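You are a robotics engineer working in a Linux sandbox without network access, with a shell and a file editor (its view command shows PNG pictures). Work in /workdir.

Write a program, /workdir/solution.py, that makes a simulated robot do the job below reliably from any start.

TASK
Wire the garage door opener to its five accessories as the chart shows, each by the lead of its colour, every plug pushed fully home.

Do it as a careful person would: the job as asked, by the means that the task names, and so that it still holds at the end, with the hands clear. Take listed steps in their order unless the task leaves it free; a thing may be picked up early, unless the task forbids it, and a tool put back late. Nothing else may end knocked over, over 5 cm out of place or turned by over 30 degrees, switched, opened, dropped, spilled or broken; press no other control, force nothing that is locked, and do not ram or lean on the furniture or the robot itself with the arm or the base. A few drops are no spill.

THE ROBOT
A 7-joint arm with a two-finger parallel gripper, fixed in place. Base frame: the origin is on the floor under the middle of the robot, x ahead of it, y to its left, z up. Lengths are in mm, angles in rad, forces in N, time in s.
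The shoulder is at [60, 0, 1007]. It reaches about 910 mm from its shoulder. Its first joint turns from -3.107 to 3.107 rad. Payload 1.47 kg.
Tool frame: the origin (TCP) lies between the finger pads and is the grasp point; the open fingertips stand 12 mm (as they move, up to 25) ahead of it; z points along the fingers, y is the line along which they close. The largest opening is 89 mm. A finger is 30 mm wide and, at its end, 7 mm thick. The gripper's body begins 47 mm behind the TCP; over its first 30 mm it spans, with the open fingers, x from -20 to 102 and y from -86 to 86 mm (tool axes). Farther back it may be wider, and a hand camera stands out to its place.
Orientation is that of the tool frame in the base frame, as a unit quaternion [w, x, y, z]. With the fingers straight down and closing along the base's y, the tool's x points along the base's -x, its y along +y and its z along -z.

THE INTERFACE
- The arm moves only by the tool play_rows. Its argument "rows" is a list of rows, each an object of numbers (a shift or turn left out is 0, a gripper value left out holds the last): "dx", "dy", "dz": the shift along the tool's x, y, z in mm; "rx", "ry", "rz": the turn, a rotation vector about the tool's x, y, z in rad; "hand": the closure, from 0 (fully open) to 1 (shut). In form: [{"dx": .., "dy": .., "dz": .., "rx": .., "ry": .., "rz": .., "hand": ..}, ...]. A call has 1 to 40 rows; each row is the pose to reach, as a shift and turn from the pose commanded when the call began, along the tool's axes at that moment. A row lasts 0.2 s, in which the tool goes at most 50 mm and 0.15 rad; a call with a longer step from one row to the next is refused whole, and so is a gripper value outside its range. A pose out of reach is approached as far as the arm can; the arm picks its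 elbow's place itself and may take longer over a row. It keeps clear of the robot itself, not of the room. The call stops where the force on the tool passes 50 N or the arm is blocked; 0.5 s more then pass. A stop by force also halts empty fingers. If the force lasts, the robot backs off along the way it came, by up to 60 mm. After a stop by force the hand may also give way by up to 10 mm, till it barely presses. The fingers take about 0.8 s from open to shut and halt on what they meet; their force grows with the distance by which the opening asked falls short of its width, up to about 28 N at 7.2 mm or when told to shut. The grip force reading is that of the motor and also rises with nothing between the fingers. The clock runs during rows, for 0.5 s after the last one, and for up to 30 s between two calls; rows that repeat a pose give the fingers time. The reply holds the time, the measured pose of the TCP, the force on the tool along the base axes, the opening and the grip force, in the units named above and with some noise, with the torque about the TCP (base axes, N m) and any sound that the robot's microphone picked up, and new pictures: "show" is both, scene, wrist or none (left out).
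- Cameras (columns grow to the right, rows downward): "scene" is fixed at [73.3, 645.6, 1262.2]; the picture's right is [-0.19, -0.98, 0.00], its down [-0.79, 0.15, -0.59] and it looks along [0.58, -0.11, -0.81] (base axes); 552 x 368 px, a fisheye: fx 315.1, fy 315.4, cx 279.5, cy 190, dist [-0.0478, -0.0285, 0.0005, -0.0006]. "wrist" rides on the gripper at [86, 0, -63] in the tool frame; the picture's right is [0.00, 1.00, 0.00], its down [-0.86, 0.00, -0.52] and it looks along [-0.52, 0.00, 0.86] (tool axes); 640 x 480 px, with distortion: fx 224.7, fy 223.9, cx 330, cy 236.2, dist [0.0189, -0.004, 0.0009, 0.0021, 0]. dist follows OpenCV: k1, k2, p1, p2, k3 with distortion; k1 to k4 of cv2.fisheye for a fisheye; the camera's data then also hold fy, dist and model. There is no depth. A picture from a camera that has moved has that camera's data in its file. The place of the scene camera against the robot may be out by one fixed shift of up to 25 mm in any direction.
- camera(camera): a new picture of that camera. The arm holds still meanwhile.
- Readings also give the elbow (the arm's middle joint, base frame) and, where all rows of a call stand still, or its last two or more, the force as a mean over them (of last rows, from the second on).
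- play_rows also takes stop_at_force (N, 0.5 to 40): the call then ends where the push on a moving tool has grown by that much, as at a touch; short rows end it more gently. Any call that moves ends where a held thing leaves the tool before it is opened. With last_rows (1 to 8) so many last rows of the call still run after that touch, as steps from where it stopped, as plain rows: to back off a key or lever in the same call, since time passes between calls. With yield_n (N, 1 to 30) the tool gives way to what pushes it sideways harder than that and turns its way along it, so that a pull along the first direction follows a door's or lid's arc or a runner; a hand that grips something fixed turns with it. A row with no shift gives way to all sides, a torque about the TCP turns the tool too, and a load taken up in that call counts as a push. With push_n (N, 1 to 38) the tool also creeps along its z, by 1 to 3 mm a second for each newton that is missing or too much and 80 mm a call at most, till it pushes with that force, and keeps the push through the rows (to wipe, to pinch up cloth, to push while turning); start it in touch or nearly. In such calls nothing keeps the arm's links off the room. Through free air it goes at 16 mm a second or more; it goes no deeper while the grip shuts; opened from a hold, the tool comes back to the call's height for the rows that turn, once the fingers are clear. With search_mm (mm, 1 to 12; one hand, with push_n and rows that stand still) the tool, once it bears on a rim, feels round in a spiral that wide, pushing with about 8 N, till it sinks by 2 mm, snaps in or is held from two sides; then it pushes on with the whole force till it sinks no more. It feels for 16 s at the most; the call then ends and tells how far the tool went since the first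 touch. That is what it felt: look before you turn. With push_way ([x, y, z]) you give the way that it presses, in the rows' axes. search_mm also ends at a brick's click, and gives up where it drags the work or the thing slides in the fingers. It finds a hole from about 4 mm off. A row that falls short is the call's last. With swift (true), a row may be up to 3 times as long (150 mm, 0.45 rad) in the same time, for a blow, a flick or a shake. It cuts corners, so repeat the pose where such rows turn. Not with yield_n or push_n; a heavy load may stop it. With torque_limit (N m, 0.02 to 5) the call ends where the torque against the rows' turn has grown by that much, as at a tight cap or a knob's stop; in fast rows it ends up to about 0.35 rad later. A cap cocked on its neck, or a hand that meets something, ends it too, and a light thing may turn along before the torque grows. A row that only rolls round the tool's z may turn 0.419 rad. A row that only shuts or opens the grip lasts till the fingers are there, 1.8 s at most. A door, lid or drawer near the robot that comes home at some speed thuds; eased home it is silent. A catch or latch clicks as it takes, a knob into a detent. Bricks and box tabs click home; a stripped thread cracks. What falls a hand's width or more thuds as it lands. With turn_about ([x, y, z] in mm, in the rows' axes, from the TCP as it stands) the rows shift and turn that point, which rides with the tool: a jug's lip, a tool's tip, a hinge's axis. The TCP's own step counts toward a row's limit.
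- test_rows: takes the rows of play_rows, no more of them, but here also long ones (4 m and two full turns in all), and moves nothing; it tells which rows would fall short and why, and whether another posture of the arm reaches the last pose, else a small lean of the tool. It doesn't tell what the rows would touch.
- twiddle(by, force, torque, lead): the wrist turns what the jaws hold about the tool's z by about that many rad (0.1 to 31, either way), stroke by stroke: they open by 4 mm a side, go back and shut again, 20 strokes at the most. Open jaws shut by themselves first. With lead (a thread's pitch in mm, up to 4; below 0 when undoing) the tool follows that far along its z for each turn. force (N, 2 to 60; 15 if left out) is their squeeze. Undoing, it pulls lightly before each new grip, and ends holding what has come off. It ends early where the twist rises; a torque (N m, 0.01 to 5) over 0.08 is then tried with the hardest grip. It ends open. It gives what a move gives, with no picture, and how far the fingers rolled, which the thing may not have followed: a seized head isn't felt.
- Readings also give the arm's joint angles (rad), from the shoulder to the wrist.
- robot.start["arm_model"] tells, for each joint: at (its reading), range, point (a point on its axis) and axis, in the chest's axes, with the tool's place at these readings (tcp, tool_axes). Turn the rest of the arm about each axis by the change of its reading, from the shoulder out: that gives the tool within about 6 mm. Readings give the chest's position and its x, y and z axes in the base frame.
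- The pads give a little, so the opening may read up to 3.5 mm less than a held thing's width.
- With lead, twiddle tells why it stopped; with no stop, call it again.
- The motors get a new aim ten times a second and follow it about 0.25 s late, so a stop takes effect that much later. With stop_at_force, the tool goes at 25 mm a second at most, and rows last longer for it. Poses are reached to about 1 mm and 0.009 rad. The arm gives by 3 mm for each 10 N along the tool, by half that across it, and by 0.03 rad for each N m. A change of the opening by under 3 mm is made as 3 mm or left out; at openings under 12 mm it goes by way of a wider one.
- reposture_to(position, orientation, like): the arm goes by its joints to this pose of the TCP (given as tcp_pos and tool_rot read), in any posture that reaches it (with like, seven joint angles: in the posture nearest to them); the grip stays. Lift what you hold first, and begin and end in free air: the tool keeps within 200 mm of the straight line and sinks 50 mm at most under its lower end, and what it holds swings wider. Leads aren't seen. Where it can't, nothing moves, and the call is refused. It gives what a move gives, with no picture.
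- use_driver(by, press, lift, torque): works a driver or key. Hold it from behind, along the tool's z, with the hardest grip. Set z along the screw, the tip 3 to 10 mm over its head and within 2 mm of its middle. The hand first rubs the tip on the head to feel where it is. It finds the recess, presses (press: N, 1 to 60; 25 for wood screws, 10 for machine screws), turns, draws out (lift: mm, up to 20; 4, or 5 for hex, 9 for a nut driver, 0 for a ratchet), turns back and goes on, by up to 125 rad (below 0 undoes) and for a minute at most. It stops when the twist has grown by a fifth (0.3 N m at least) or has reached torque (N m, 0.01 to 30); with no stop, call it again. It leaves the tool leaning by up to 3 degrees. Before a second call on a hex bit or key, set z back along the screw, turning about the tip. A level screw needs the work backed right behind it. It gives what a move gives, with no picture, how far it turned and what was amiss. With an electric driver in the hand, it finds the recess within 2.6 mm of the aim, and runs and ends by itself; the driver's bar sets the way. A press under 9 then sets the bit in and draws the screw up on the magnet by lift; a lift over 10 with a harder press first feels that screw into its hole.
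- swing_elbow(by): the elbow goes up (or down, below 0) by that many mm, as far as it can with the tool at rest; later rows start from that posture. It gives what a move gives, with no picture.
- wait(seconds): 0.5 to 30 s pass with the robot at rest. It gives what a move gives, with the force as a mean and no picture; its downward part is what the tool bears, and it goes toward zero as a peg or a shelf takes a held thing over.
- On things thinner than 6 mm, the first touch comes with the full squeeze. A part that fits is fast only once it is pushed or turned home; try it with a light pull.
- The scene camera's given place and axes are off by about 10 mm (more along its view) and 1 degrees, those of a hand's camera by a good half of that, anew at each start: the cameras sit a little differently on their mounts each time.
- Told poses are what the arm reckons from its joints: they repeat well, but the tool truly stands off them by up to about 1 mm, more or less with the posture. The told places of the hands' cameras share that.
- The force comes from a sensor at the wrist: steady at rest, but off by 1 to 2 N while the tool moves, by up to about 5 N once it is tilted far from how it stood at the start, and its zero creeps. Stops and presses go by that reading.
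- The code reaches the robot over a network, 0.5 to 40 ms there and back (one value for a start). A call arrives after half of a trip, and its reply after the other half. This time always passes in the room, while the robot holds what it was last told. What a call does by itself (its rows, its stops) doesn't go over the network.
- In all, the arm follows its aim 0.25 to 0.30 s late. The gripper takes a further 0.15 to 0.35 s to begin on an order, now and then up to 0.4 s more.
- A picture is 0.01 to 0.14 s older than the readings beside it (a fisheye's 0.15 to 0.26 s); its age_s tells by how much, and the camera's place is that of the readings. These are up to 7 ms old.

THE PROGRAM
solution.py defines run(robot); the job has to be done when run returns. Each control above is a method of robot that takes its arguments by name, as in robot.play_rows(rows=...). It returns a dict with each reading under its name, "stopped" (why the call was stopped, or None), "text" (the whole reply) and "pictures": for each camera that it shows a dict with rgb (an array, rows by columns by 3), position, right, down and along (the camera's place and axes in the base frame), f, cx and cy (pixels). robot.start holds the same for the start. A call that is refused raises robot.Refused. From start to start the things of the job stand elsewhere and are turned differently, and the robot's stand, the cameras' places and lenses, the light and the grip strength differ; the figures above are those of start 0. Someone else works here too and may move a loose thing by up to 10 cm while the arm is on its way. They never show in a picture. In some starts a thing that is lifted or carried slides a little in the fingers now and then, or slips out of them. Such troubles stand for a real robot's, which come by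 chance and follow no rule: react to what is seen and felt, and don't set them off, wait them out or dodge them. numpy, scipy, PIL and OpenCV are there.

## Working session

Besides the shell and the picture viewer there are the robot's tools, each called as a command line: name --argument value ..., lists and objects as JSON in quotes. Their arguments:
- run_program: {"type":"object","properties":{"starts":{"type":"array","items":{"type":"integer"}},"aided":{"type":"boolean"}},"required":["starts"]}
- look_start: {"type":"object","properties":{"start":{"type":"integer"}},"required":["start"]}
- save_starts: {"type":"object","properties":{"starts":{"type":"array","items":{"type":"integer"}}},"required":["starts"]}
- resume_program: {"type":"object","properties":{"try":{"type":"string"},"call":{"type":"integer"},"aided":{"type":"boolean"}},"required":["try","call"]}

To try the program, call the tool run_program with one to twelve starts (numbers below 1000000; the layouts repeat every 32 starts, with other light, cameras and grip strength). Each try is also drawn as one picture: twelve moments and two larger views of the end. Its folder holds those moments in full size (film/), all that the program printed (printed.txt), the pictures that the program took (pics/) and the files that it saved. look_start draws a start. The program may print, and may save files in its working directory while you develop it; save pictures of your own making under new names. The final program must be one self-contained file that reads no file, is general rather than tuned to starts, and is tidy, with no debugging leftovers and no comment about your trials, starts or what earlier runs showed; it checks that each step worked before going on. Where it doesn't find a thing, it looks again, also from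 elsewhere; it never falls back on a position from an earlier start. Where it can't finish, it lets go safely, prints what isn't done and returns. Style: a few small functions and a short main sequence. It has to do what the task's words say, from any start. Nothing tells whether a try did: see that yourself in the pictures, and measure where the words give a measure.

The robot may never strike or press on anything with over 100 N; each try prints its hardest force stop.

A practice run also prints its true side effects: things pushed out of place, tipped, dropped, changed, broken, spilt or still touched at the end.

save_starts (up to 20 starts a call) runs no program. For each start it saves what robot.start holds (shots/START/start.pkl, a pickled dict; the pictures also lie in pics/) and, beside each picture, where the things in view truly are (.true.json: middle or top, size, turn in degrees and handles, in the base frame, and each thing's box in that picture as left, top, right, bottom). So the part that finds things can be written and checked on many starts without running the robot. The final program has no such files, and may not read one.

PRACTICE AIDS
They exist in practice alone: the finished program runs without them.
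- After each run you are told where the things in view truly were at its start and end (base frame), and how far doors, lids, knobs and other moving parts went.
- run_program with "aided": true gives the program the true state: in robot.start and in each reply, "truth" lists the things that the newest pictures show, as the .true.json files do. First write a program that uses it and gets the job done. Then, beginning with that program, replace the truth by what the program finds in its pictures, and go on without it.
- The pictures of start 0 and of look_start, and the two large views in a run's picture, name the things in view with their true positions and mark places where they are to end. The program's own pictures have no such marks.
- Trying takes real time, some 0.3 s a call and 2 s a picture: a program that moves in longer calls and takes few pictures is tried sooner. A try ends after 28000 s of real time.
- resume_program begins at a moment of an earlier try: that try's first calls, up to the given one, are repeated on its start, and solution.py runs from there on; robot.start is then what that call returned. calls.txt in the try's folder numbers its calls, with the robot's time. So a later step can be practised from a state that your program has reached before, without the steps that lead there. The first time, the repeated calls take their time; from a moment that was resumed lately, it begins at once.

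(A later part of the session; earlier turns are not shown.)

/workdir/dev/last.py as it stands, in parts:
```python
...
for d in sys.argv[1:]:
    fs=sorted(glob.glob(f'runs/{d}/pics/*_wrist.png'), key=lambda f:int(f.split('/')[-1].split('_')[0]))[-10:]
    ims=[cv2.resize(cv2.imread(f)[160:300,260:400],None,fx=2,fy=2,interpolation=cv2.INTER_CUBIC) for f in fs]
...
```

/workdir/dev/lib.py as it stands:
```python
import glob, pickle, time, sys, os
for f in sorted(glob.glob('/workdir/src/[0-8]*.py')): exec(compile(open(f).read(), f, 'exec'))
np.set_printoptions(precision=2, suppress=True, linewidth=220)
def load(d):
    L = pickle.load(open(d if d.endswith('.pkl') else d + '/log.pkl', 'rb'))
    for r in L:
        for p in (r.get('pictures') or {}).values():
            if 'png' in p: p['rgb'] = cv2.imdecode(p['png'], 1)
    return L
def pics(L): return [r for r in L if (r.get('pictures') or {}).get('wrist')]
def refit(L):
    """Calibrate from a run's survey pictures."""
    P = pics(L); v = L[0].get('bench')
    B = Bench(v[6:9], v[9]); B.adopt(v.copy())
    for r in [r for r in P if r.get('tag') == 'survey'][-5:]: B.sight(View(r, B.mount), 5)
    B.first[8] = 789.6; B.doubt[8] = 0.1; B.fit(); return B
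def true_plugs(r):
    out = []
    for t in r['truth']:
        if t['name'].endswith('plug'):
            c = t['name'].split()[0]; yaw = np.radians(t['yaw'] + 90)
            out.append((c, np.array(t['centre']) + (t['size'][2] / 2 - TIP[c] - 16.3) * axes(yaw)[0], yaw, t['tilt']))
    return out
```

View /workdir/dev/last.png

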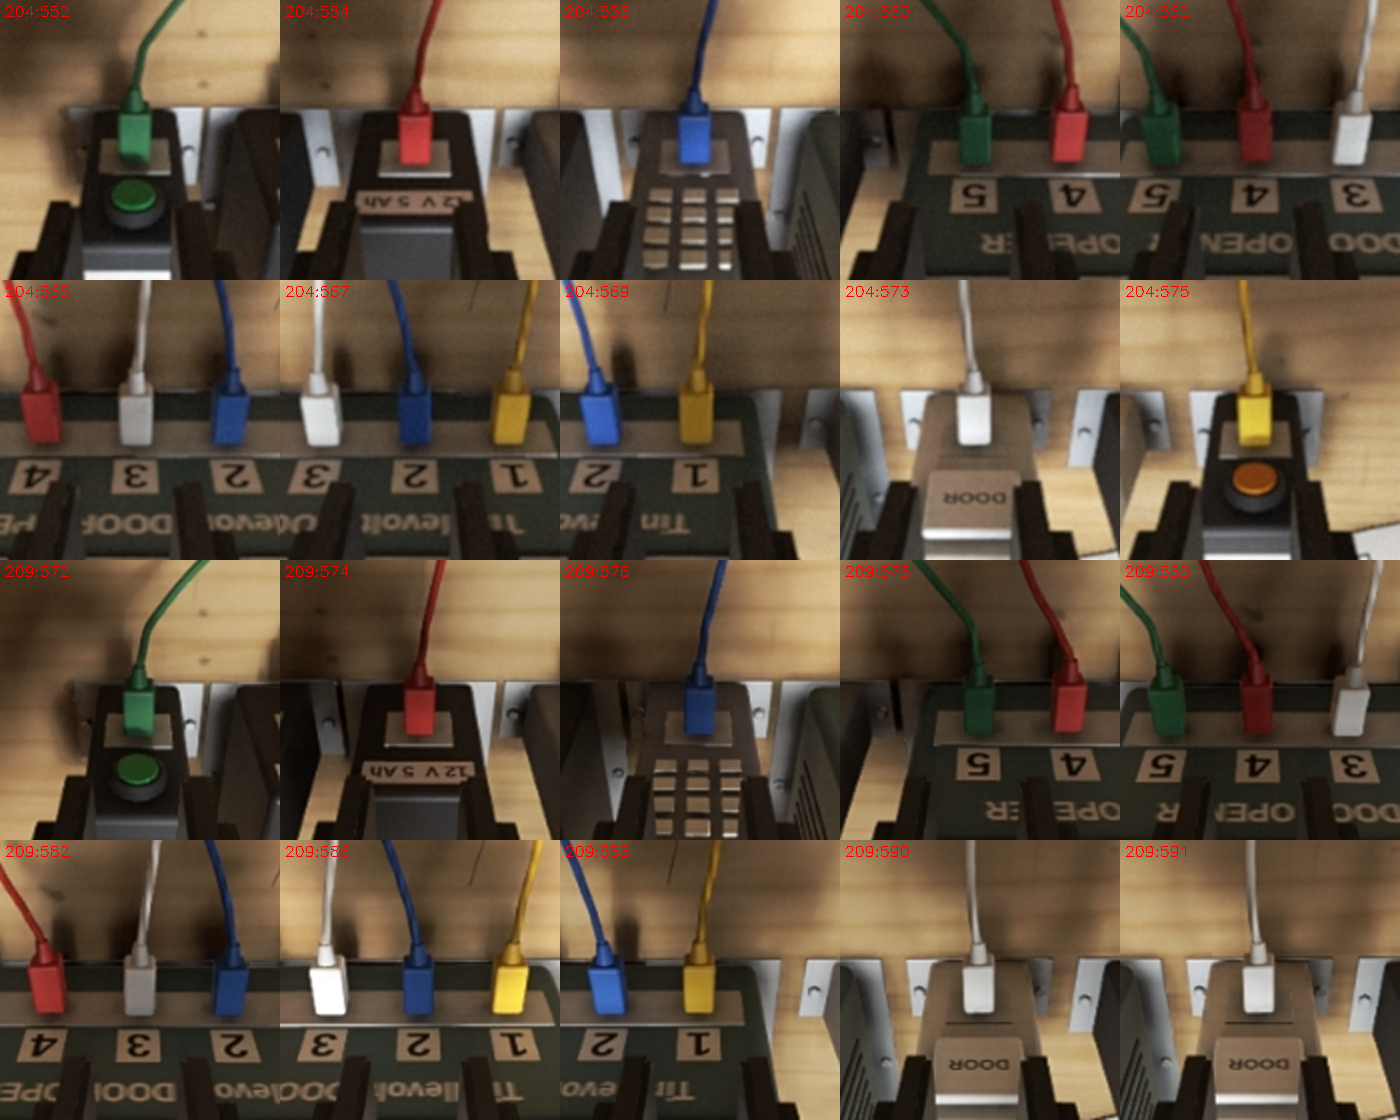

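run_program --starts '[212,213,214,215,216,217,218,219,220,221,222,223]'

```text
start 212: the program ran to its end; ended at 978 s after 508 calls; force stops 0; side effects: none; picture: runs/020_start212/film.png
truly, at the start (base frame, mm): yellow lead middle [359.0, 453.0, 743.0]; yellow plug middle [465.0, 469.0, 747.0], turned -68.0 degrees; yellow plug middle [446.0, 517.0, 747.0], turned -68.0 degrees; blue lead middle [387.0, 269.0, 744.0]; blue plug middle [490.0, 314.0, 747.0], turned -81.0 degrees; blue plug middle [499.0, 263.0, 747.0], turned -81.0 degrees; white lead middle [305.0, 371.0, 743.0]; white plug middle [405.0, 329.0, 747.0], turned -99.0 degrees; white plug middle [412.0, 380.0, 748.0], turned -99.0 degrees; red lead middle [370.0, 188.0, 743.0]; red plug middle [476.0, 191.0, 747.0], turned -102.0 degrees; red plug middle [464.0, 140.0, 747.0], turned -102.0 degrees; green lead middle [332.0, 52.0, 743.0]; green plug middle [432.0, 13.0, 747.0], turned -125.0 degrees; green plug middle [402.0, -30.0, 747.0], turned -125.0 degrees
truly, at the end (base frame, mm): yellow lead middle [478.0, 445.0, 764.0]; yellow plug middle [572.0, 340.0, 790.0], turned -90.0 degrees; yellow plug middle [572.0, 550.0, 790.0], turned -90.0 degrees; blue lead middle [479.0, 177.0, 762.0]; blue plug middle [571.0, 295.0, 790.0], turned -89.0 degrees; blue plug middle [571.0, 60.0, 790.0], turned -91.0 degrees; white lead middle [476.0, 350.0, 763.0]; white plug middle [571.0, 250.0, 790.0], turned -90.0 degrees; white plug middle [571.0, 450.0, 790.0], turned -89.0 degrees; red lead middle [484.0, 84.0, 762.0]; red plug middle [570.0, 205.0, 790.0], turned -90.0 degrees; red plug middle [570.0, -37.0, 790.0], turned -91.0 degrees; green lead middle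 [493.0, 16.0, 772.0]; green plug middle [572.0, 160.0, 790.0], turned -90.0 degrees; green plug middle [572.0, -128.0, 790.0], turned -91.0 degrees; wiring chart middle [908.0, 674.0, 873.0], turned -85.0 degrees
All ten plugs are home.

start 213: the program ran to its end; ended at 848 s after 431 calls; force stops 0; side effects: none; picture: runs/020_start213/film.png
truly, at the start (base frame, mm): yellow lead middle [16.0, 560.0, 743.0]; yellow plug middle [106.0, 619.0, 747.0], turned -43.0 degrees; yellow plug middle [68.0, 654.0, 747.0], turned -43.0 degrees; blue lead middle [250.0, 314.0, 743.0]; blue plug middle [287.0, 415.0, 747.0], turned -34.0 degrees; blue plug middle [330.0, 386.0, 747.0], turned -34.0 degrees; white lead middle [135.0, 499.0, 743.0]; white plug middle [241.0, 514.0, 747.0], turned -68.0 degrees; white plug middle [222.0, 562.0, 747.0], turned -68.0 degrees; red lead middle [398.0, 264.0, 743.0]; red plug middle [401.0, 369.0, 747.0], turned -16.0 degrees; red plug middle [451.0, 355.0, 747.0], turned -15.0 degrees; green lead middle [457.0, 194.0, 744.0]; green plug middle [472.0, 303.0, 748.0], turned -20.0 degrees; green plug middle [521.0, 280.0, 747.0], turned -24.0 degrees
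truly, at the end (base frame, mm): yellow lead middle [163.0, 582.0, 765.0]; yellow plug middle [305.0, 574.0, 790.0], turned -45.0 degrees; yellow plug middle [157.0, 723.0, 790.0], turned -44.0 degrees; blue lead middle [357.0, 396.0, 762.0]; blue plug middle [337.0, 542.0, 790.0], turned -44.0 degrees; blue plug middle [503.0, 376.0, 790.0], turned -45.0 degrees; white lead middle [230.0, 514.0, 763.0]; white plug middle [369.0, 510.0, 790.0], turned -45.0 degrees; white plug middle [227.0, 652.0, 790.0], turned -45.0 degrees; red lead middle [424.0, 331.0, 761.0]; red plug middle [399.0, 477.0, 790.0], turned -44.0 degrees; red plug middle [570.0, 306.0, 790.0], turned -46.0 degrees; green lead middle [479.0, 290.0, 771.0]; green plug middle [432.0, 447.0, 790.0], turned -45.0 degrees; green plug middle [636.0, 244.0, 790.0], turned -46.0 degrees; wiring chart middle [350.0, 1016.0, 873.0], turned -25.0 degrees
All ten plugs are home.

start 214: the program ran to its end; ended at 809 s after 412 calls; force stops 0; side effects: none; picture: runs/020_start214/film.png
truly, at the start (base frame, mm): yellow lead middle [-1.0, 619.0, 743.0]; yellow plug middle [106.0, 605.0, 747.0], turned -84.0 degrees; yellow plug middle [100.0, 656.0, 747.0], turned -84.0 degrees; blue lead middle [188.0, 428.0, 744.0]; blue plug middle [287.0, 469.0, 747.0], turned -82.0 degrees; blue plug middle [295.0, 417.0, 747.0], turned -82.0 degrees; white lead middle [129.0, 477.0, 743.0]; white plug middle [202.0, 555.0, 747.0], turned -29.0 degrees; white plug middle [157.0, 580.0, 747.0], turned -29.0 degrees; red lead middle [336.0, 207.0, 743.0]; red plug middle [403.0, 288.0, 747.0], turned -54.0 degrees; red plug middle [433.0, 246.0, 747.0], turned -54.0 degrees; green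 lead middle [424.0, 118.0, 743.0]; green plug middle [507.0, 186.0, 747.0], turned -64.0 degrees; green plug middle [530.0, 139.0, 747.0], turned -64.0 degrees
truly, at the end (base frame, mm): yellow lead middle [128.0, 546.0, 765.0]; yellow plug middle [270.0, 539.0, 790.0], turned -45.0 degrees; yellow plug middle [122.0, 687.0, 790.0], turned -45.0 degrees; blue lead middle [321.0, 360.0, 762.0]; blue plug middle [302.0, 506.0, 790.0], turned -44.0 degrees; blue plug middle [468.0, 340.0, 790.0], turned -46.0 degrees; white lead middle [195.0, 479.0, 763.0]; white plug middle [333.0, 475.0, 790.0], turned -45.0 degrees; white plug middle [192.0, 616.0, 790.0], turned -44.0 degrees; red lead middle [388.0, 296.0, 761.0]; red plug middle [364.0, 442.0, 790.0], turned -45.0 degrees; red plug middle [535.0, 271.0, 790.0], turned -46.0 degrees; green lead middle [443.0, 254.0, 772.0]; green plug middle [397.0, 411.0, 790.0], turned -45.0 degrees; green plug middle [601.0, 208.0, 790.0], turned -46.0 degrees; wiring chart middle [283.0, 956.0, 873.0], turned -48.0 degrees
All ten plugs are home.

start 215: the program ran to its end; ended at 1247 s after 708 calls; force stops 0; side effects: none; picture: runs/020_start215/film.png
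truly, at the start (base frame, mm): yellow lead middle [97.0, 497.0, 744.0]; blue lead middle [225.0, 319.0, 743.0]; blue plug middle [307.0, 388.0, 747.0], turned -64.0 degrees; blue plug middle [330.0, 341.0, 747.0], turned -64.0 degrees; white lead middle [81.0, 392.0, 743.0]; white plug middle [183.0, 423.0, 747.0], turned -59.0 degrees; white plug middle [157.0, 467.0, 747.0], turned -59.0 degrees; red lead middle [347.0, 171.0, 743.0]; red plug middle [350.0, 277.0, 747.0], turned -16.0 degrees; red plug middle [400.0, 262.0, 747.0], turned -16.0 degrees; green lead middle [410.0, 46.0, 742.0]; green plug middle [430.0, 152.0, 747.0], turned -25.0 degrees; green plug middle [477.0, 131.0, 747.0], turned -25.0 degrees
truly, at the end (base frame, mm): yellow lead middle [80.0, 594.0, 784.0]; yellow plug middle [138.0, 666.0, 748.0], turned -120.0 degrees; yellow plug middle [157.0, 652.0, 790.0], turned -45.0 degrees; blue lead middle [357.0, 324.0, 762.0]; blue plug middle [337.0, 471.0, 790.0], turned -43.0 degrees; blue plug middle [503.0, 305.0, 790.0], turned -46.0 degrees; white lead middle [230.0, 443.0, 763.0]; white plug middle [369.0, 439.0, 790.0], turned -45.0 degrees; white plug middle [227.0, 581.0, 790.0], turned -45.0 degrees; red lead middle [424.0, 260.0, 760.0]; red plug middle [399.0, 406.0, 789.0], turned -45.0 degrees; red plug middle [570.0, 236.0, 790.0], turned -45.0 degrees; green lead middle [479.0, 219.0, 772.0]; green plug middle [433.0, 376.0, 790.0], turned -45.0 degrees; green plug middle [636.0, 173.0, 790.0], turned -45.0 degrees
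Not done: port 1 (empty)

start 216: the program ran to its end; ended at 863 s after 415 calls; force stops 0; side effects: none; picture: runs/020_start216/film.png
truly, at the start (base frame, mm): yellow lead middle [-1.0, 585.0, 743.0]; yellow plug middle [99.0, 625.0, 747.0], turned -54.0 degrees; yellow plug middle [68.0, 667.0, 747.0], turned -54.0 degrees; blue lead middle [197.0, 415.0, 743.0]; blue plug middle [222.0, 519.0, 747.0], turned -27.0 degrees; blue plug middle [268.0, 495.0, 747.0], turned -28.0 degrees; white lead middle [103.0, 546.0, 743.0]; white plug middle [203.0, 573.0, 747.0], turned -67.0 degrees; white plug middle [183.0, 621.0, 747.0], turned -67.0 degrees; red lead middle [309.0, 329.0, 743.0]; red plug middle [385.0, 403.0, 747.0], turned -60.0 degrees; red plug middle [411.0, 358.0, 747.0], turned -60.0 degrees; green lead middle [392.0, 158.0, 743.0]; green plug middle [410.0, 264.0, 747.0], turned -24.0 degrees; green plug middle [458.0, 243.0, 747.0], turned -24.0 degrees
truly, at the end (base frame, mm): yellow lead middle [128.0, 617.0, 765.0]; yellow plug middle [270.0, 609.0, 789.0], turned -45.0 degrees; yellow plug middle [121.0, 758.0, 790.0], turned -44.0 degrees; blue lead middle [321.0, 431.0, 762.0]; blue plug middle [301.0, 577.0, 790.0], turned -44.0 degrees; blue plug middle [467.0, 411.0, 790.0], turned -45.0 degrees; white lead middle [198.0, 546.0, 763.0]; white plug middle [333.0, 546.0, 790.0], turned -46.0 degrees; white plug middle [192.0, 687.0, 790.0], turned -44.0 degrees; red lead middle [388.0, 367.0, 761.0]; red plug middle [364.0, 513.0, 790.0], turned -45.0 degrees; red plug middle [535.0, 342.0, 790.0], turned -46.0 degrees; green lead middle [443.0, 325.0, 771.0]; green plug middle [397.0, 482.0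, 790.0], turned -45.0 degrees; green plug middle [601.0, 279.0, 790.0], turned -46.0 degrees
All ten plugs are home.

start 217: the program ran to its end; ended at 854 s after 432 calls; force stops 0; side effects: none; picture: runs/020_start217/film.png
truly, at the start (base frame, mm): yellow lead middle [-22.0, 655.0, 743.0]; yellow plug middle [85.0, 649.0, 747.0], turned -79.0 degrees; yellow plug middle [76.0, 700.0, 747.0], turned -79.0 degrees; blue lead middle [194.0, 430.0, 743.0]; blue plug middle [291.0, 477.0, 747.0], turned -78.0 degrees; blue plug middle [302.0, 426.0, 747.0], turned -78.0 degrees; white lead middle [126.0, 535.0, 743.0]; white plug middle [232.0, 550.0, 747.0], turned -68.0 degrees; white plug middle [213.0, 599.0, 747.0], turned -68.0 degrees; red lead middle [317.0, 355.0, 743.0]; red plug middle [387.0, 434.0, 747.0], turned -56.0 degrees; red plug middle [416.0, 391.0, 747.0], turned -56.0 degrees; green lead middle [438.0, 238.0, 743.0]; green plug middle [443.0, 346.0, 747.0], turned -17.0 degrees; green plug middle [493.0, 331.0, 747.0], turned -17.0 degrees
truly, at the end (base frame, mm): yellow lead middle [163.0, 582.0, 765.0]; yellow plug middle [305.0, 574.0, 790.0], turned -45.0 degrees; yellow plug middle [157.0, 723.0, 790.0], turned -45.0 degrees; blue lead middle [356.0, 396.0, 762.0]; blue plug middle [337.0, 542.0, 790.0], turned -44.0 degrees; white lead middle [230.0, 513.0, 762.0]; white plug middle [368.0, 510.0, 790.0], turned -45.0 degrees; white plug middle [227.0, 651.0, 790.0], turned -44.0 degrees; red lead middle [424.0, 332.0, 761.0]; green lead middle [479.0, 290.0, 772.0]; green plug middle [636.0, 244.0, 790.0], turned -46.0 degrees; wiring chart middle [432.0, 1031.0, 873.0], turned -25.0 degrees
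All ten plugs are home.

start 218: the program ran to its end; ended at 1108 s after 541 calls; force stops 0; side effects: none; picture: runs/020_start218/film.png
truly, at the start (base frame, mm): yellow lead middle [47.0, 520.0, 744.0]; yellow plug middle [155.0, 540.0, 748.0], turned -66.0 degrees; yellow plug middle [128.0, 589.0, 747.0], turned -64.0 degrees; blue lead middle [293.0, 268.0, 743.0]; blue plug middle [323.0, 370.0, 747.0], turned -30.0 degrees; blue plug middle [368.0, 344.0, 747.0], turned -31.0 degrees; white lead middle [159.0, 507.0, 743.0]; white plug middle [262.0, 538.0, 747.0], turned -59.0 degrees; white plug middle [235.0, 583.0, 747.0], turned -59.0 degrees; red lead middle [421.0, 250.0, 744.0]; red plug middle [465.0, 345.0, 747.0], turned -38.0 degrees; red plug middle [506.0, 314.0, 747.0], turned -38.0 degrees; green lead middle [444.0, 223.0, 744.0]; green plug middle [542.0, 277.0, 748.0], turned -75.0 degrees; green plug middle [547.0, 225.0, 747.0], turned -72.0 degrees
truly, at the end (base frame, mm): yellow lead middle [199.0, 547.0, 765.0]; yellow plug middle [341.0, 539.0, 790.0], turned -45.0 degrees; yellow plug middle [192.0, 687.0, 790.0], turned -44.0 degrees; blue lead middle [392.0, 361.0, 762.0]; blue plug middle [372.0, 507.0, 790.0], turned -45.0 degrees; blue plug middle [538.0, 341.0, 790.0], turned -45.0 degrees; white lead middle [264.0, 481.0, 762.0]; white plug middle [404.0, 475.0, 790.0], turned -46.0 degrees; white plug middle [262.0, 616.0, 790.0], turned -45.0 degrees; red lead middle [460.0, 296.0, 761.0]; red plug middle [435.0, 442.0, 790.0], turned -44.0 degrees; red plug middle [605.0, 271.0, 790.0], turned -46.0 degrees; green lead middle [514.0, 255.0, 771.0]; green plug middle [468.0, 412.0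, 790.0], turned -45.0 degrees; green plug middle [671.0, 208.0, 790.0], turned -46.0 degrees
All ten plugs are home.

start 219: the program ran to its end; ended at 948 s after 470 calls; force stops 0; side effects: none; picture: runs/020_start219/film.png
truly, at the start (base frame, mm): yellow lead middle [333.0, 360.0, 743.0]; yellow plug middle [440.0, 369.0, 747.0], turned -71.0 degrees; yellow plug middle [424.0, 418.0, 747.0], turned -71.0 degrees; blue lead middle [392.0, 251.0, 743.0]; blue plug middle [497.0, 229.0, 747.0], turned -116.0 degrees; blue plug middle [474.0, 182.0, 747.0], turned -116.0 degrees; white lead middle [407.0, 313.0, 746.0]; white plug middle [511.0, 275.0, 747.0], turned -101.0 degrees; white plug middle [520.0, 326.0, 747.0], turned -101.0 degrees; red lead middle [432.0, 44.0, 743.0]; red plug middle [534.0, 18.0, 747.0], turned -118.0 degrees; red plug middle [509.0, -28.0, 747.0], turned -119.0 degrees; green lead middle [290.0, -87.0, 741.0]; green plug middle [396.0, -102.0, 747.0], turned -112.0 degrees; green plug middle [377.0, -150.0, 747.0], turned -112.0 degrees
truly, at the end (base frame, mm): yellow lead middle [476.0, 346.0, 767.0]; yellow plug middle [572.0, 240.0, 790.0], turned -90.0 degrees; yellow plug middle [572.0, 450.0, 790.0], turned -90.0 degrees; blue lead middle [482.0, 78.0, 763.0]; blue plug middle [571.0, 195.0, 790.0], turned -89.0 degrees; blue plug middle [571.0, -40.0, 790.0], turned -91.0 degrees; white lead middle [473.0, 251.0, 764.0]; white plug middle [571.0, 150.0, 790.0], turned -90.0 degrees; white plug middle [571.0, 350.0, 790.0], turned -89.0 degrees; red lead middle [483.0, -15.0, 761.0]; red plug middle [570.0, 105.0, 790.0], turned -90.0 degrees; red plug middle [568.0, -137.0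, 790.0], turned -91.0 degrees; green lead middle [493.0, -84.0, 771.0]; green plug middle [572.0, 60.0, 790.0], turned -90.0 degrees; green plug middle [572.0, -228.0, 790.0], turned -91.0 degrees; wiring chart middle [855.0, 490.0, 873.0], turned -81.0 degrees
All ten plugs are home.

start 220: the program ran to its end; ended at 1003 s after 513 calls; force stops 0; side effects: none; picture: runs/020_start220/film.png
truly, at the start (base frame, mm): yellow lead middle [404.0, 464.0, 744.0]; yellow plug middle [511.0, 478.0, 747.0], turned -68.0 degrees; yellow plug middle [492.0, 527.0, 747.0], turned -69.0 degrees; blue lead middle [353.0, 147.0, 743.0]; blue plug middle [459.0, 165.0, 747.0], turned -94.0 degrees; blue plug middle [455.0, 114.0, 747.0], turned -94.0 degrees; white lead middle [363.0, 425.0, 743.0]; white plug middle [453.0, 366.0, 747.0], turned -109.0 degrees; white plug middle [470.0, 416.0, 748.0], turned -109.0 degrees; red lead middle [378.0, 22.0, 743.0]; red plug middle [483.0, 33.0, 747.0], turned -99.0 degrees; red plug middle [475.0, -19.0, 747.0], turned -99.0 degrees; green lead middle [416.0, -101.0, 743.0]; green plug middle [524.0, -105.0, 747.0], turned -106.0 degrees; green plug middle [509.0, -155.0, 747.0], turned -106.0 degrees
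truly, at the end (base frame, mm): yellow lead middle [477.0, 396.0, 764.0]; yellow plug middle [572.0, 290.0, 789.0], turned -90.0 degrees; yellow plug middle [572.0, 500.0, 790.0], turned -89.0 degrees; blue lead middle [482.0, 127.0, 762.0]; blue plug middle [571.0, 245.0, 790.0], turned -89.0 degrees; blue plug middle [571.0, 10.0, 790.0], turned -90.0 degrees; white lead middle [477.0, 300.0, 762.0]; white plug middle [571.0, 200.0, 790.0], turned -90.0 degrees; white plug middle [571.0, 399.0, 790.0], turned -89.0 degrees; red lead middle [484.0, 34.0, 761.0]; red plug middle [570.0, 155.0, 790.0], turned -90.0 degrees; red plug middle [570.0, -87.0, 790.0], turned -91.0 degrees; green lead middle [493.0, -34.0, 771.0]; green plug middle [572.0, 110.0, 790.0], turned -90.0 degrees; green plug middle [572.0, -178.0, 790.0], turned -91.0 degrees; wiring chart middle [946.0, 610.0, 873.0], turned -90.0 degrees
All ten plugs are home.

start 221: the program ran to its end; ended at 841 s after 420 calls; force stops 0; side effects: none; picture: runs/020_start221/film.png
truly, at the start (base frame, mm): yellow lead middle [304.0, 457.0, 742.0]; yellow plug middle [391.0, 393.0, 747.0], turned -112.0 degrees; yellow plug middle [411.0, 441.0, 747.0], turned -112.0 degrees; blue lead middle [387.0, 117.0, 745.0]; blue plug middle [477.0, 115.0, 747.0], turned -77.0 degrees; blue plug middle [489.0, 64.0, 747.0], turned -77.0 degrees; white lead middle [369.0, 307.0, 743.0]; white plug middle [477.0, 307.0, 747.0], turned -76.0 degrees; white plug middle [464.0, 357.0, 747.0], turned -76.0 degrees; red lead middle [310.0, 44.0, 742.0]; red plug middle [413.0, 67.0, 747.0], turned -92.0 degrees; red plug middle [411.0, 15.0, 747.0], turned -92.0 degrees; green lead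 middle [416.0, -144.0, 743.0]; green plug middle [516.0, -185.0, 747.0], turned -126.0 degrees; green plug middle [485.0, -227.0, 747.0], turned -126.0 degrees
truly, at the end (base frame, mm): yellow lead middle [477.0, 346.0, 765.0]; yellow plug middle [572.0, 240.0, 790.0], turned -90.0 degrees; yellow plug middle [572.0, 450.0, 790.0], turned -90.0 degrees; blue lead middle [485.0, 93.0, 765.0]; blue plug middle [571.0, 195.0, 790.0], turned -90.0 degrees; blue plug middle [571.0, -40.0, 790.0], turned -90.0 degrees; white lead middle [477.0, 251.0, 763.0]; white plug middle [571.0, 150.0, 790.0], turned -91.0 degrees; white plug middle [572.0, 350.0, 790.0], turned -90.0 degrees; red lead middle [484.0, -16.0, 762.0]; red plug middle [570.0, 105.0, 790.0], turned -90.0 degrees; red plug middle [570.0, -137.0, 790.0], turned -91.0 degrees; green lead middle [493.0, -83.0, 774.0]; green plug middle [572.0, 60.0, 790.0], turned -90.0 degrees; green plug middle [572.0, -228.0, 790.0], turned -91.0 degrees
All ten plugs are home.

start 222: the program ran to its end; ended at 919 s after 456 calls; force stops 0; side effects: none; picture: runs/020_start222/film.png
truly, at the start (base frame, mm): yellow lead middle [2.0, 490.0, 742.0]; yellow plug middle [87.0, 557.0, 747.0], turned -38.0 degrees; yellow plug middle [46.0, 589.0, 747.0], turned -38.0 degrees; blue lead middle [239.0, 389.0, 743.0]; blue plug middle [332.0, 445.0, 747.0], turned -74.0 degrees; blue plug middle [346.0, 395.0, 747.0], turned -74.0 degrees; white lead middle [160.0, 441.0, 744.0]; white plug middle [217.0, 531.0, 748.0], turned -17.0 degrees; white plug middle [167.0, 548.0, 747.0], turned -19.0 degrees; red lead middle [304.0, 267.0, 743.0]; red plug middle [372.0, 348.0, 747.0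], turned -54.0 degrees; red plug middle [402.0, 306.0, 747.0], turned -54.0 degrees; green lead middle [437.0, 231.0, 743.0]; green plug middle [477.0, 332.0, 747.0], turned -35.0 degrees; green plug middle [519.0, 301.0, 747.0], turned -36.0 degrees
truly, at the end (base frame, mm): yellow lead middle [163.0, 582.0, 766.0]; yellow plug middle [305.0, 574.0, 790.0], turned -45.0 degrees; yellow plug middle [157.0, 723.0, 790.0], turned -45.0 degrees; blue lead middle [357.0, 395.0, 762.0]; blue plug middle [337.0, 542.0, 790.0], turned -44.0 degrees; blue plug middle [503.0, 376.0, 790.0], turned -45.0 degrees; white lead middle [230.0, 514.0, 763.0]; white plug middle [368.0, 510.0, 790.0], turned -45.0 degrees; white plug middle [227.0, 652.0, 790.0], turned -44.0 degrees; red lead middle [423.0, 331.0, 761.0]; red plug middle [399.0, 477.0, 790.0], turned -45.0 degrees; red plug middle [569.0, 306.0, 789.0], turned -46.0 degrees; green lead middle [478.0, 290.0, 771.0]; green plug middle [432.0, 447.0, 790.0], turned -45.0 degrees; green plug middle [636.0, 243.0, 790.0], turned -46.0 degrees; wiring chart middle [353.0, 1079.0, 873.0], turned -33.0 degrees
All ten plugs are home.

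start 223: the program ran to its end; ended at 997 s after 497 calls; force stops 0; side effects: none; picture: runs/020_start223/film.png
truly, at the start (base frame, mm): yellow lead middle [32.0, 500.0, 744.0]; yellow plug middle [73.0, 600.0, 747.0], turned -9.0 degrees; yellow plug middle [22.0, 608.0, 747.0], turned -9.0 degrees; blue lead middle [207.0, 371.0, 743.0]; blue plug middle [279.0, 448.0, 747.0], turned -54.0 degrees; blue plug middle [310.0, 407.0, 747.0], turned -55.0 degrees; white lead middle [108.0, 481.0, 743.0]; white plug middle [199.0, 539.0, 747.0], turned -44.0 degrees; white plug middle [161.0, 574.0, 747.0], turned -43.0 degrees; red lead middle [282.0, 297.0, 744.0]; red plug middle [378.0, 339.0, 747.0], turned -80.0 degrees; red plug middle [387.0, 288.0, 747.0], turned -80.0 degrees; green lead middle [453.0, 137.0, 743.0]; green plug middle [531.0, 211.0, 747.0], turned -61.0 degrees; green plug middle [556.0, 165.0, 747.0], turned -61.0 degrees
truly, at the end (base frame, mm): yellow lead middle [128.0, 546.0, 764.0]; yellow plug middle [270.0, 539.0, 789.0], turned -45.0 degrees; yellow plug middle [122.0, 687.0, 790.0], turned -44.0 degrees; blue lead middle [321.0, 361.0, 762.0]; blue plug middle [302.0, 507.0, 790.0], turned -45.0 degrees; blue plug middle [468.0, 341.0, 790.0], turned -45.0 degrees; white lead middle [195.0, 479.0, 763.0]; white plug middle [333.0, 475.0, 790.0], turned -45.0 degrees; white plug middle [192.0, 616.0, 790.0], turned -44.0 degrees; red lead middle [389.0, 296.0, 761.0]; red plug middle [364.0, 442.0, 790.0], turned -45.0 degrees; red plug middle [535.0, 271.0, 790.0], turned -46.0 degrees; green lead middle [444.0, 254.0, 772.0]; green plug middle [397.0, 411.0, 790.0], turned -45.0 degrees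; green plug middle [601.0, 208.0, 790.0], turned -45.0 degrees; wiring chart middle [273.0, 923.0, 873.0], turned -53.0 degrees
All ten plugs are home.
```

```bash
cd /workdir && cat dev/sheet.py && ls runs/020_start215/pics/*.png | wc -l && ls runs/020_start215/pics/*wrist.png | sed 's/.*\///;s/_wrist.png//' | tr '\n' ' '; cat dev/mkres.py; cat dev/mk.sh; cat dev/run.py
```

```text
exec(open('/workdir/dev/lib.py').read())
# usage: sheet.py scale cols run:sel ...;  sel: a-b | list | tag prefixes; optional crop with env CROP=x0,y0,x1,y1
sc=float(sys.argv[1]); cols=int(sys.argv[2]); ims=[]
for arg in sys.argv[3:]:
    run,sel=arg.split(':'); P=pics(load('/workdir/runs/'+run.replace('/','_start')))
    def want(r):
        for s in sel.split(','):
            if s[0].isdigit():
                a,b=(s.split('-')*2)[:2] if '-' not in s else s.split('-')
                if int(a)<=r.get('call',0)<=int(b): return True
            elif r.get('tag','').startswith(s): return True
    for r in filter(want,P):
        im=r['pictures']['wrist']['rgb'][::-1,::-1,::-1]
        if os.environ.get('CROP'): x0,y0,x1,y1=map(int,os.environ['CROP'].split(',')); im=im[y0:y1,x0:x1]
        im=cv2.resize(im,None,fx=sc,fy=sc,interpolation=cv2.INTER_AREA if sc<1 else cv2.INTER_CUBIC)
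        im=np.ascontiguousarray((255*(im/255.)**0.8).astype(np.uint8))
        cv2.putText(im,f"{run[4:]}:{r.get('call',0)} {r.get('tag','')}",(3,14),0,0.5,(255,0,255),1); ims.append(im)
while len(ims)%cols: ims.append(ims[0]*0)
cv2.imwrite('/workdir/view/a.png',np.vstack([np.hstack(ims[i:i+cols]) for i in range(0,len(ims),cols)]))
177
000 002 008 013 015 018 021 024 046 049 054 056 062 067 079 097 102 118 122 138 142 147 157 182 186 191 203 219 224 228 236 253 257 274 278 282 287 291 295 299 309 342 346 351 361 382 384 386 388 392 394 398 408 434 436 438 440 442 444 446 448 451 455 464 482 484 486 488 490 492 494 496 499 501 503 505 507 509 511 513 515 517 521 525 533 552 554 556 560 562 564 566 568 572 574 576 578 580 583 585 587 589 591 593 595 597 599 601 603 605 607 609 611 615 617 619 624 626 628 630 632 636 638 640 642 644 646 648 650 652 654 656 658 660 662 664 666 668 671 675 677 679 683 685 687 689 691 695 697 699 701 703 705 707 710 712 714 716 718 720 722 734 736 738 740 742 746 749 751 755 757 759 761 763 767 769 # usage: mkres.py run 'body of main'
import sys,pickle,re,numpy as np
d='/workdir/runs/'+sys.argv[1].replace('/','_start'); L=pickle.load(open(d+'/log.pkl','rb'))
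exec(open('/workdir/dev/lib.py').read())
B=refit(load(d)); m=re.search(r'== felt ([\d.]+)',open(d+'/dbg.txt').read()); B.feel(float(m[1]) if m else 740.4)
S={k:(np.array(L[0][k]).tolist() if k!='arm_model' else {a:np.array(b).tolist() for a,b in L[0][k].items()}) for k in('arm_model','chest position')}
s=open('/workdir/dev/run.py').read()
s+=f'''
def main(robot):
    robot.start = dict(robot.start, **{S!r}); arm = Arm(robot); v = np.array({B.values.tolist()!r})
    bench = Bench(v[6:9], v[9]); bench.adopt(v); BENCH(bench)
'''+''.join('    '+l+'\n' for l in sys.argv[2].split('\n'))
open('/workdir/dev/run_res.py','w').write(s)
#!/bin/bash
cd /workdir && cat src/[0-8]*.py dev/devhead.py $1 > solution.py && python3 -m py_compile solution.py && date
FORCED = ()
RB = None
def TAG(*a): RB.tag = ' '.join(a)
def CALL(): return RB.n
def BENCH(b):
    RB.log[0]['bench'] = b.values.copy(); RB.bench = b
    D('bench', b.mount[:3], b.origin, np.degrees(b.yaw), len(b.sightings))
def TRUE(arm, held, colour):
    if not RB.truth: return ''
    P = [(np.array(t['centre']) + (t['size'][2] / 2 - TIP[colour] - 17.0) * axes(np.radians(t['yaw'] + 90))[0], t['yaw'], t['tilt']) for t in RB.truth if t['name'] == colour + ' plug']
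    if not P: return ''
    c = arm.position + arm.rotation @ held; p = min(P, key=lambda p: np.linalg.norm(p[0] - c)); b = RB.bench
    return 'true', (np.array([b.ahead, b.left, UP]) @ (p[0] - c)).round(1), round(np.degrees(wrap(np.radians(p[1] + 90) - b.yaw))), p[2]
def run(robot):
    global RB
    RB = Rec(robot)
    try: main(RB)
    finally: RB.save()
```

View /workdir/runs/020_start215/film.png

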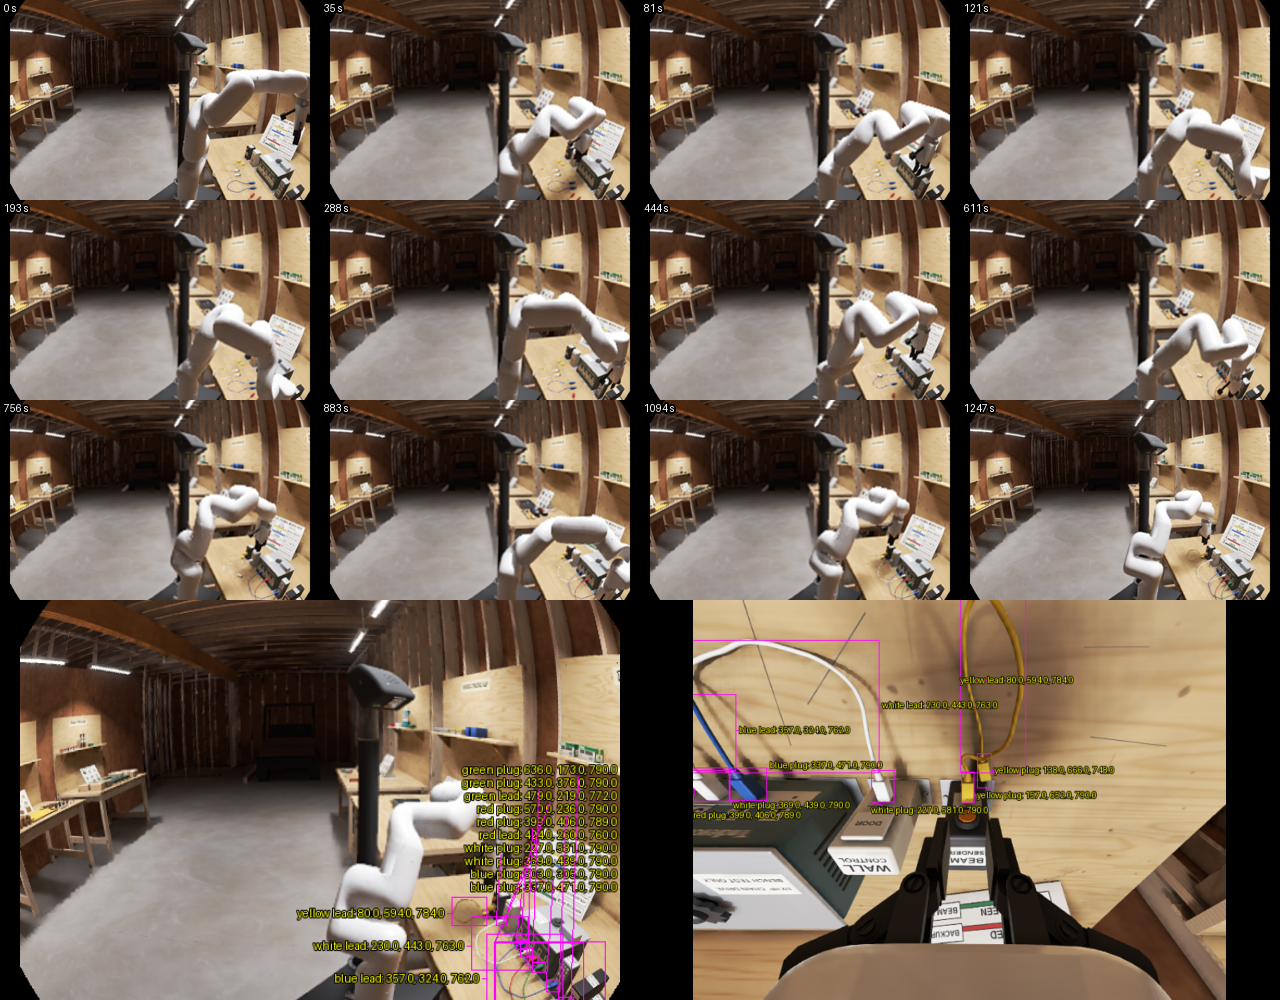

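```bash
cd /workdir && cat > dev/sh2.py <<'E'
import sys, glob, cv2, numpy as np, os
sc=float(sys.argv[1]); cols=int(sys.argv[2]); ims=[]
for arg in sys.argv[3:]:
    run,sel=arg.split(':')
    for f in sorted(glob.glob('/workdir/runs/'+run.replace('/','_start')+'/pics/*_wrist.png')):
        n=int(f.split('/')[-1].split('_')[0])
        if not any(int(s.split('-')[0])<=n<=int(s.split('-')[-1]) for s in sel.split(',')): continue
        im=cv2.imread(f)[::-1,::-1]
        if os.environ.get('CROP'): x0,y0,x1,y1=map(int,os.environ['CROP'].split(',')); im=im[y0:y1,x0:x1]
        im=cv2.resize(im,None,fx=sc,fy=sc,interpolation=cv2.INTER_AREA if sc<1 else cv2.INTER_CUBIC)
        im=np.ascontiguousarray((255*(im/255.)**0.8).astype(np.uint8))
        cv2.putText(im,f"{run[4:]}:{n}",(3,14),0,0.5,(255,0,255),1); ims.append(im)
while len(ims)%cols: ims.append(ims[0]*0)
cv2.imwrite('/workdir/view/a.png',np.vstack([np.hstack(ims[i:i+cols]) for i in range(0,len(ims),cols)]))
E
CROP=100,160,540,480 python3 dev/sh2.py 0.75 4 020/215:46-122,342-408
```

```text
(no output)
```

View /workdir/view/a.png

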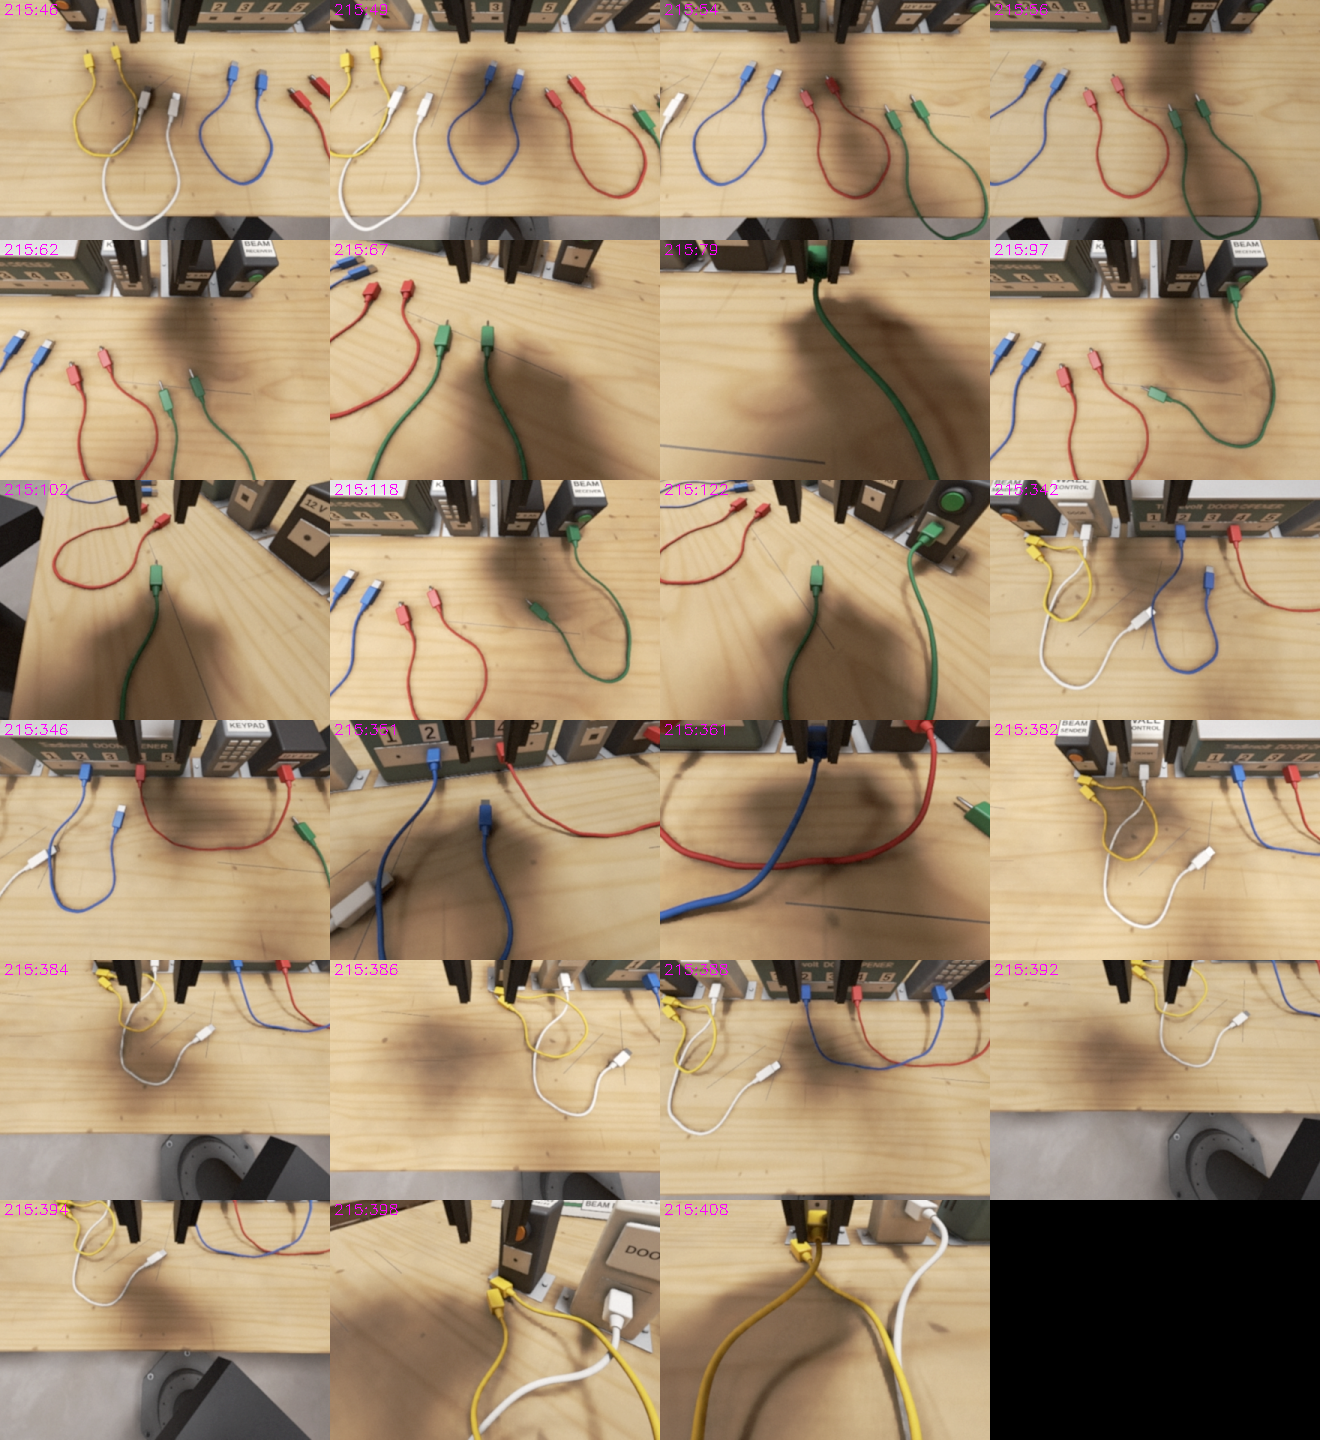

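```bash
cd /workdir && cat dev/lib.py && cat dev/devhead.py && ls dev && cat runs/020_start215/pics/382_wrist.json && nproc
```

```text
import glob, pickle, time, sys, os
for f in sorted(glob.glob('/workdir/src/[0-8]*.py')): exec(compile(open(f).read(), f, 'exec'))
np.set_printoptions(precision=2, suppress=True, linewidth=220)
def load(d):
    L = pickle.load(open(d if d.endswith('.pkl') else d + '/log.pkl', 'rb'))
    for r in L:
        for p in (r.get('pictures') or {}).values():
            if 'png' in p: p['rgb'] = cv2.imdecode(p['png'], 1)
    return L
def pics(L): return [r for r in L if (r.get('pictures') or {}).get('wrist')]
def refit(L):
    """Calibrate from a run's survey pictures."""
    P = pics(L); v = L[0].get('bench')
    B = Bench(v[6:9], v[9]); B.adopt(v.copy())
    for r in [r for r in P if r.get('tag') == 'survey'][-5:]: B.sight(View(r, B.mount), 5)
    B.first[8] = 789.6; B.doubt[8] = 0.1; B.fit(); return B
def true_plugs(r):
    out = []
    for t in r['truth']:
        if t['name'].endswith('plug'):
            c = t['name'].split()[0]; yaw = np.radians(t['yaw'] + 90)
            out.append((c, np.array(t['centre']) + (t['size'][2] / 2 - TIP[c] - 16.3) * axes(yaw)[0], yaw, t['tilt']))
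    return out

import pickle, time
np.set_printoptions(precision=2, suppress=True, linewidth=220)
class Rec:
    """Development wrapper: logs all replies."""
    def __init__(s, robot):
        s.r = robot; s.start = robot.start; s.Refused = robot.Refused; s.log = [dict(robot.start)]; s.tag = ''; s.n = 0; s.truth = robot.start.get('truth')
    def __getattr__(s, name):
        def call(**kw):
            try: r = getattr(s.r, name)(**kw)
            except s.Refused as e:
                D('REFUSED', name, e); raise
            s.n += 1
            d = dict(r); d['tag'] = s.tag; d['call'] = s.n; d['name'] = name
            if d.get('pictures'): s.truth = d.get('truth')
            s.log.append(d)
            odd = {k: v for k, v in r.items() if k not in ('stopped', 'text', 't', 'tcp_pos', 'tool_rot', 'contact_force', 'mean force', 'ft_torque', 'gripper_width', 'gripper_force', 'joint angles', 'elbow', "joints allow a turn about the tool's z of", 'chest position', 'chest axes', 'truth', 'pictures', 'stops so far') and not str(v).startswith('the force on the tool changed by')}
            odd.pop('taken', None)
            if odd: D('  note', s.n, odd)
            return r
        return call
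    def save(s):
        for d in s.log:
            for p in (d.get('pictures') or {}).values():
                p2 = dict(p); p2['png'] = cv2.imencode('.png', p2.pop('rgb'))[1]; d['pictures'] = dict(d['pictures']); d['pictures'][[k for k, v in d['pictures'].items() if v is p][0]] = p2
        pickle.dump(s.log, open('log.pkl', 'wb')); open('dbg.txt', 'w').write('\n'.join(DBG))
DBG = []
def D(*a):
    DBG.append(' '.join(f'{x:.2f}' if isinstance(x, (float, np.floating)) else str(x) for x in a))
NL = [0, 0]
def LIMIT(x):
    NL[0] += 1; return 13 if 'press' in FORCED and NL[0] % 3 == 0 else x
def SKEWS(x):
    NL[1] += 1; return ((0.6, -0.3, 0.3, -0.6)[NL[1] // 3 % 4],) + x if 'skew' in FORCED and NL[1] % 3 == 2 else x
def SHOW(arm): RB.camera(camera='wrist')
ba1.py
base.py
c138.py
cam.py
check.py
dbg.sh
devhead.py
e1.py
e2.py
e3.py
e4.py
ev.py
final.py
final_v1.py
h1.py
h2.py
h3.py
h4.py
hand_data.py
kin.py
last.png
last.py
lib.py
mk.sh
mkres.py
mosaic.py
p1.py
plan.py
plan2.py
r1.py
r2.py
rolls.py
row.py
rows.pkl
run.py
run_hook.py
run_look.py
run_res.py
sh2.py
sheet.py
strips.pkl
sum.py
t.py
t2.py
t3.py
t4.py
t5.py
t6.py
x0.npy
{"position": [141.9, 489.7, 1035.1], "right": [-0.7064, 0.7078, 0.0004], "down": [0.6538, 0.6522, 0.3835], "along": [0.2712, 0.2711, -0.9235], "f": 224.7, "cx": 330.0, "cy": 236.2, "fy": 223.9, "dist": [0.0189, -0.004, 0.0009, 0.0021, 0], "model": "radial", "age_s": 0.043}2
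```

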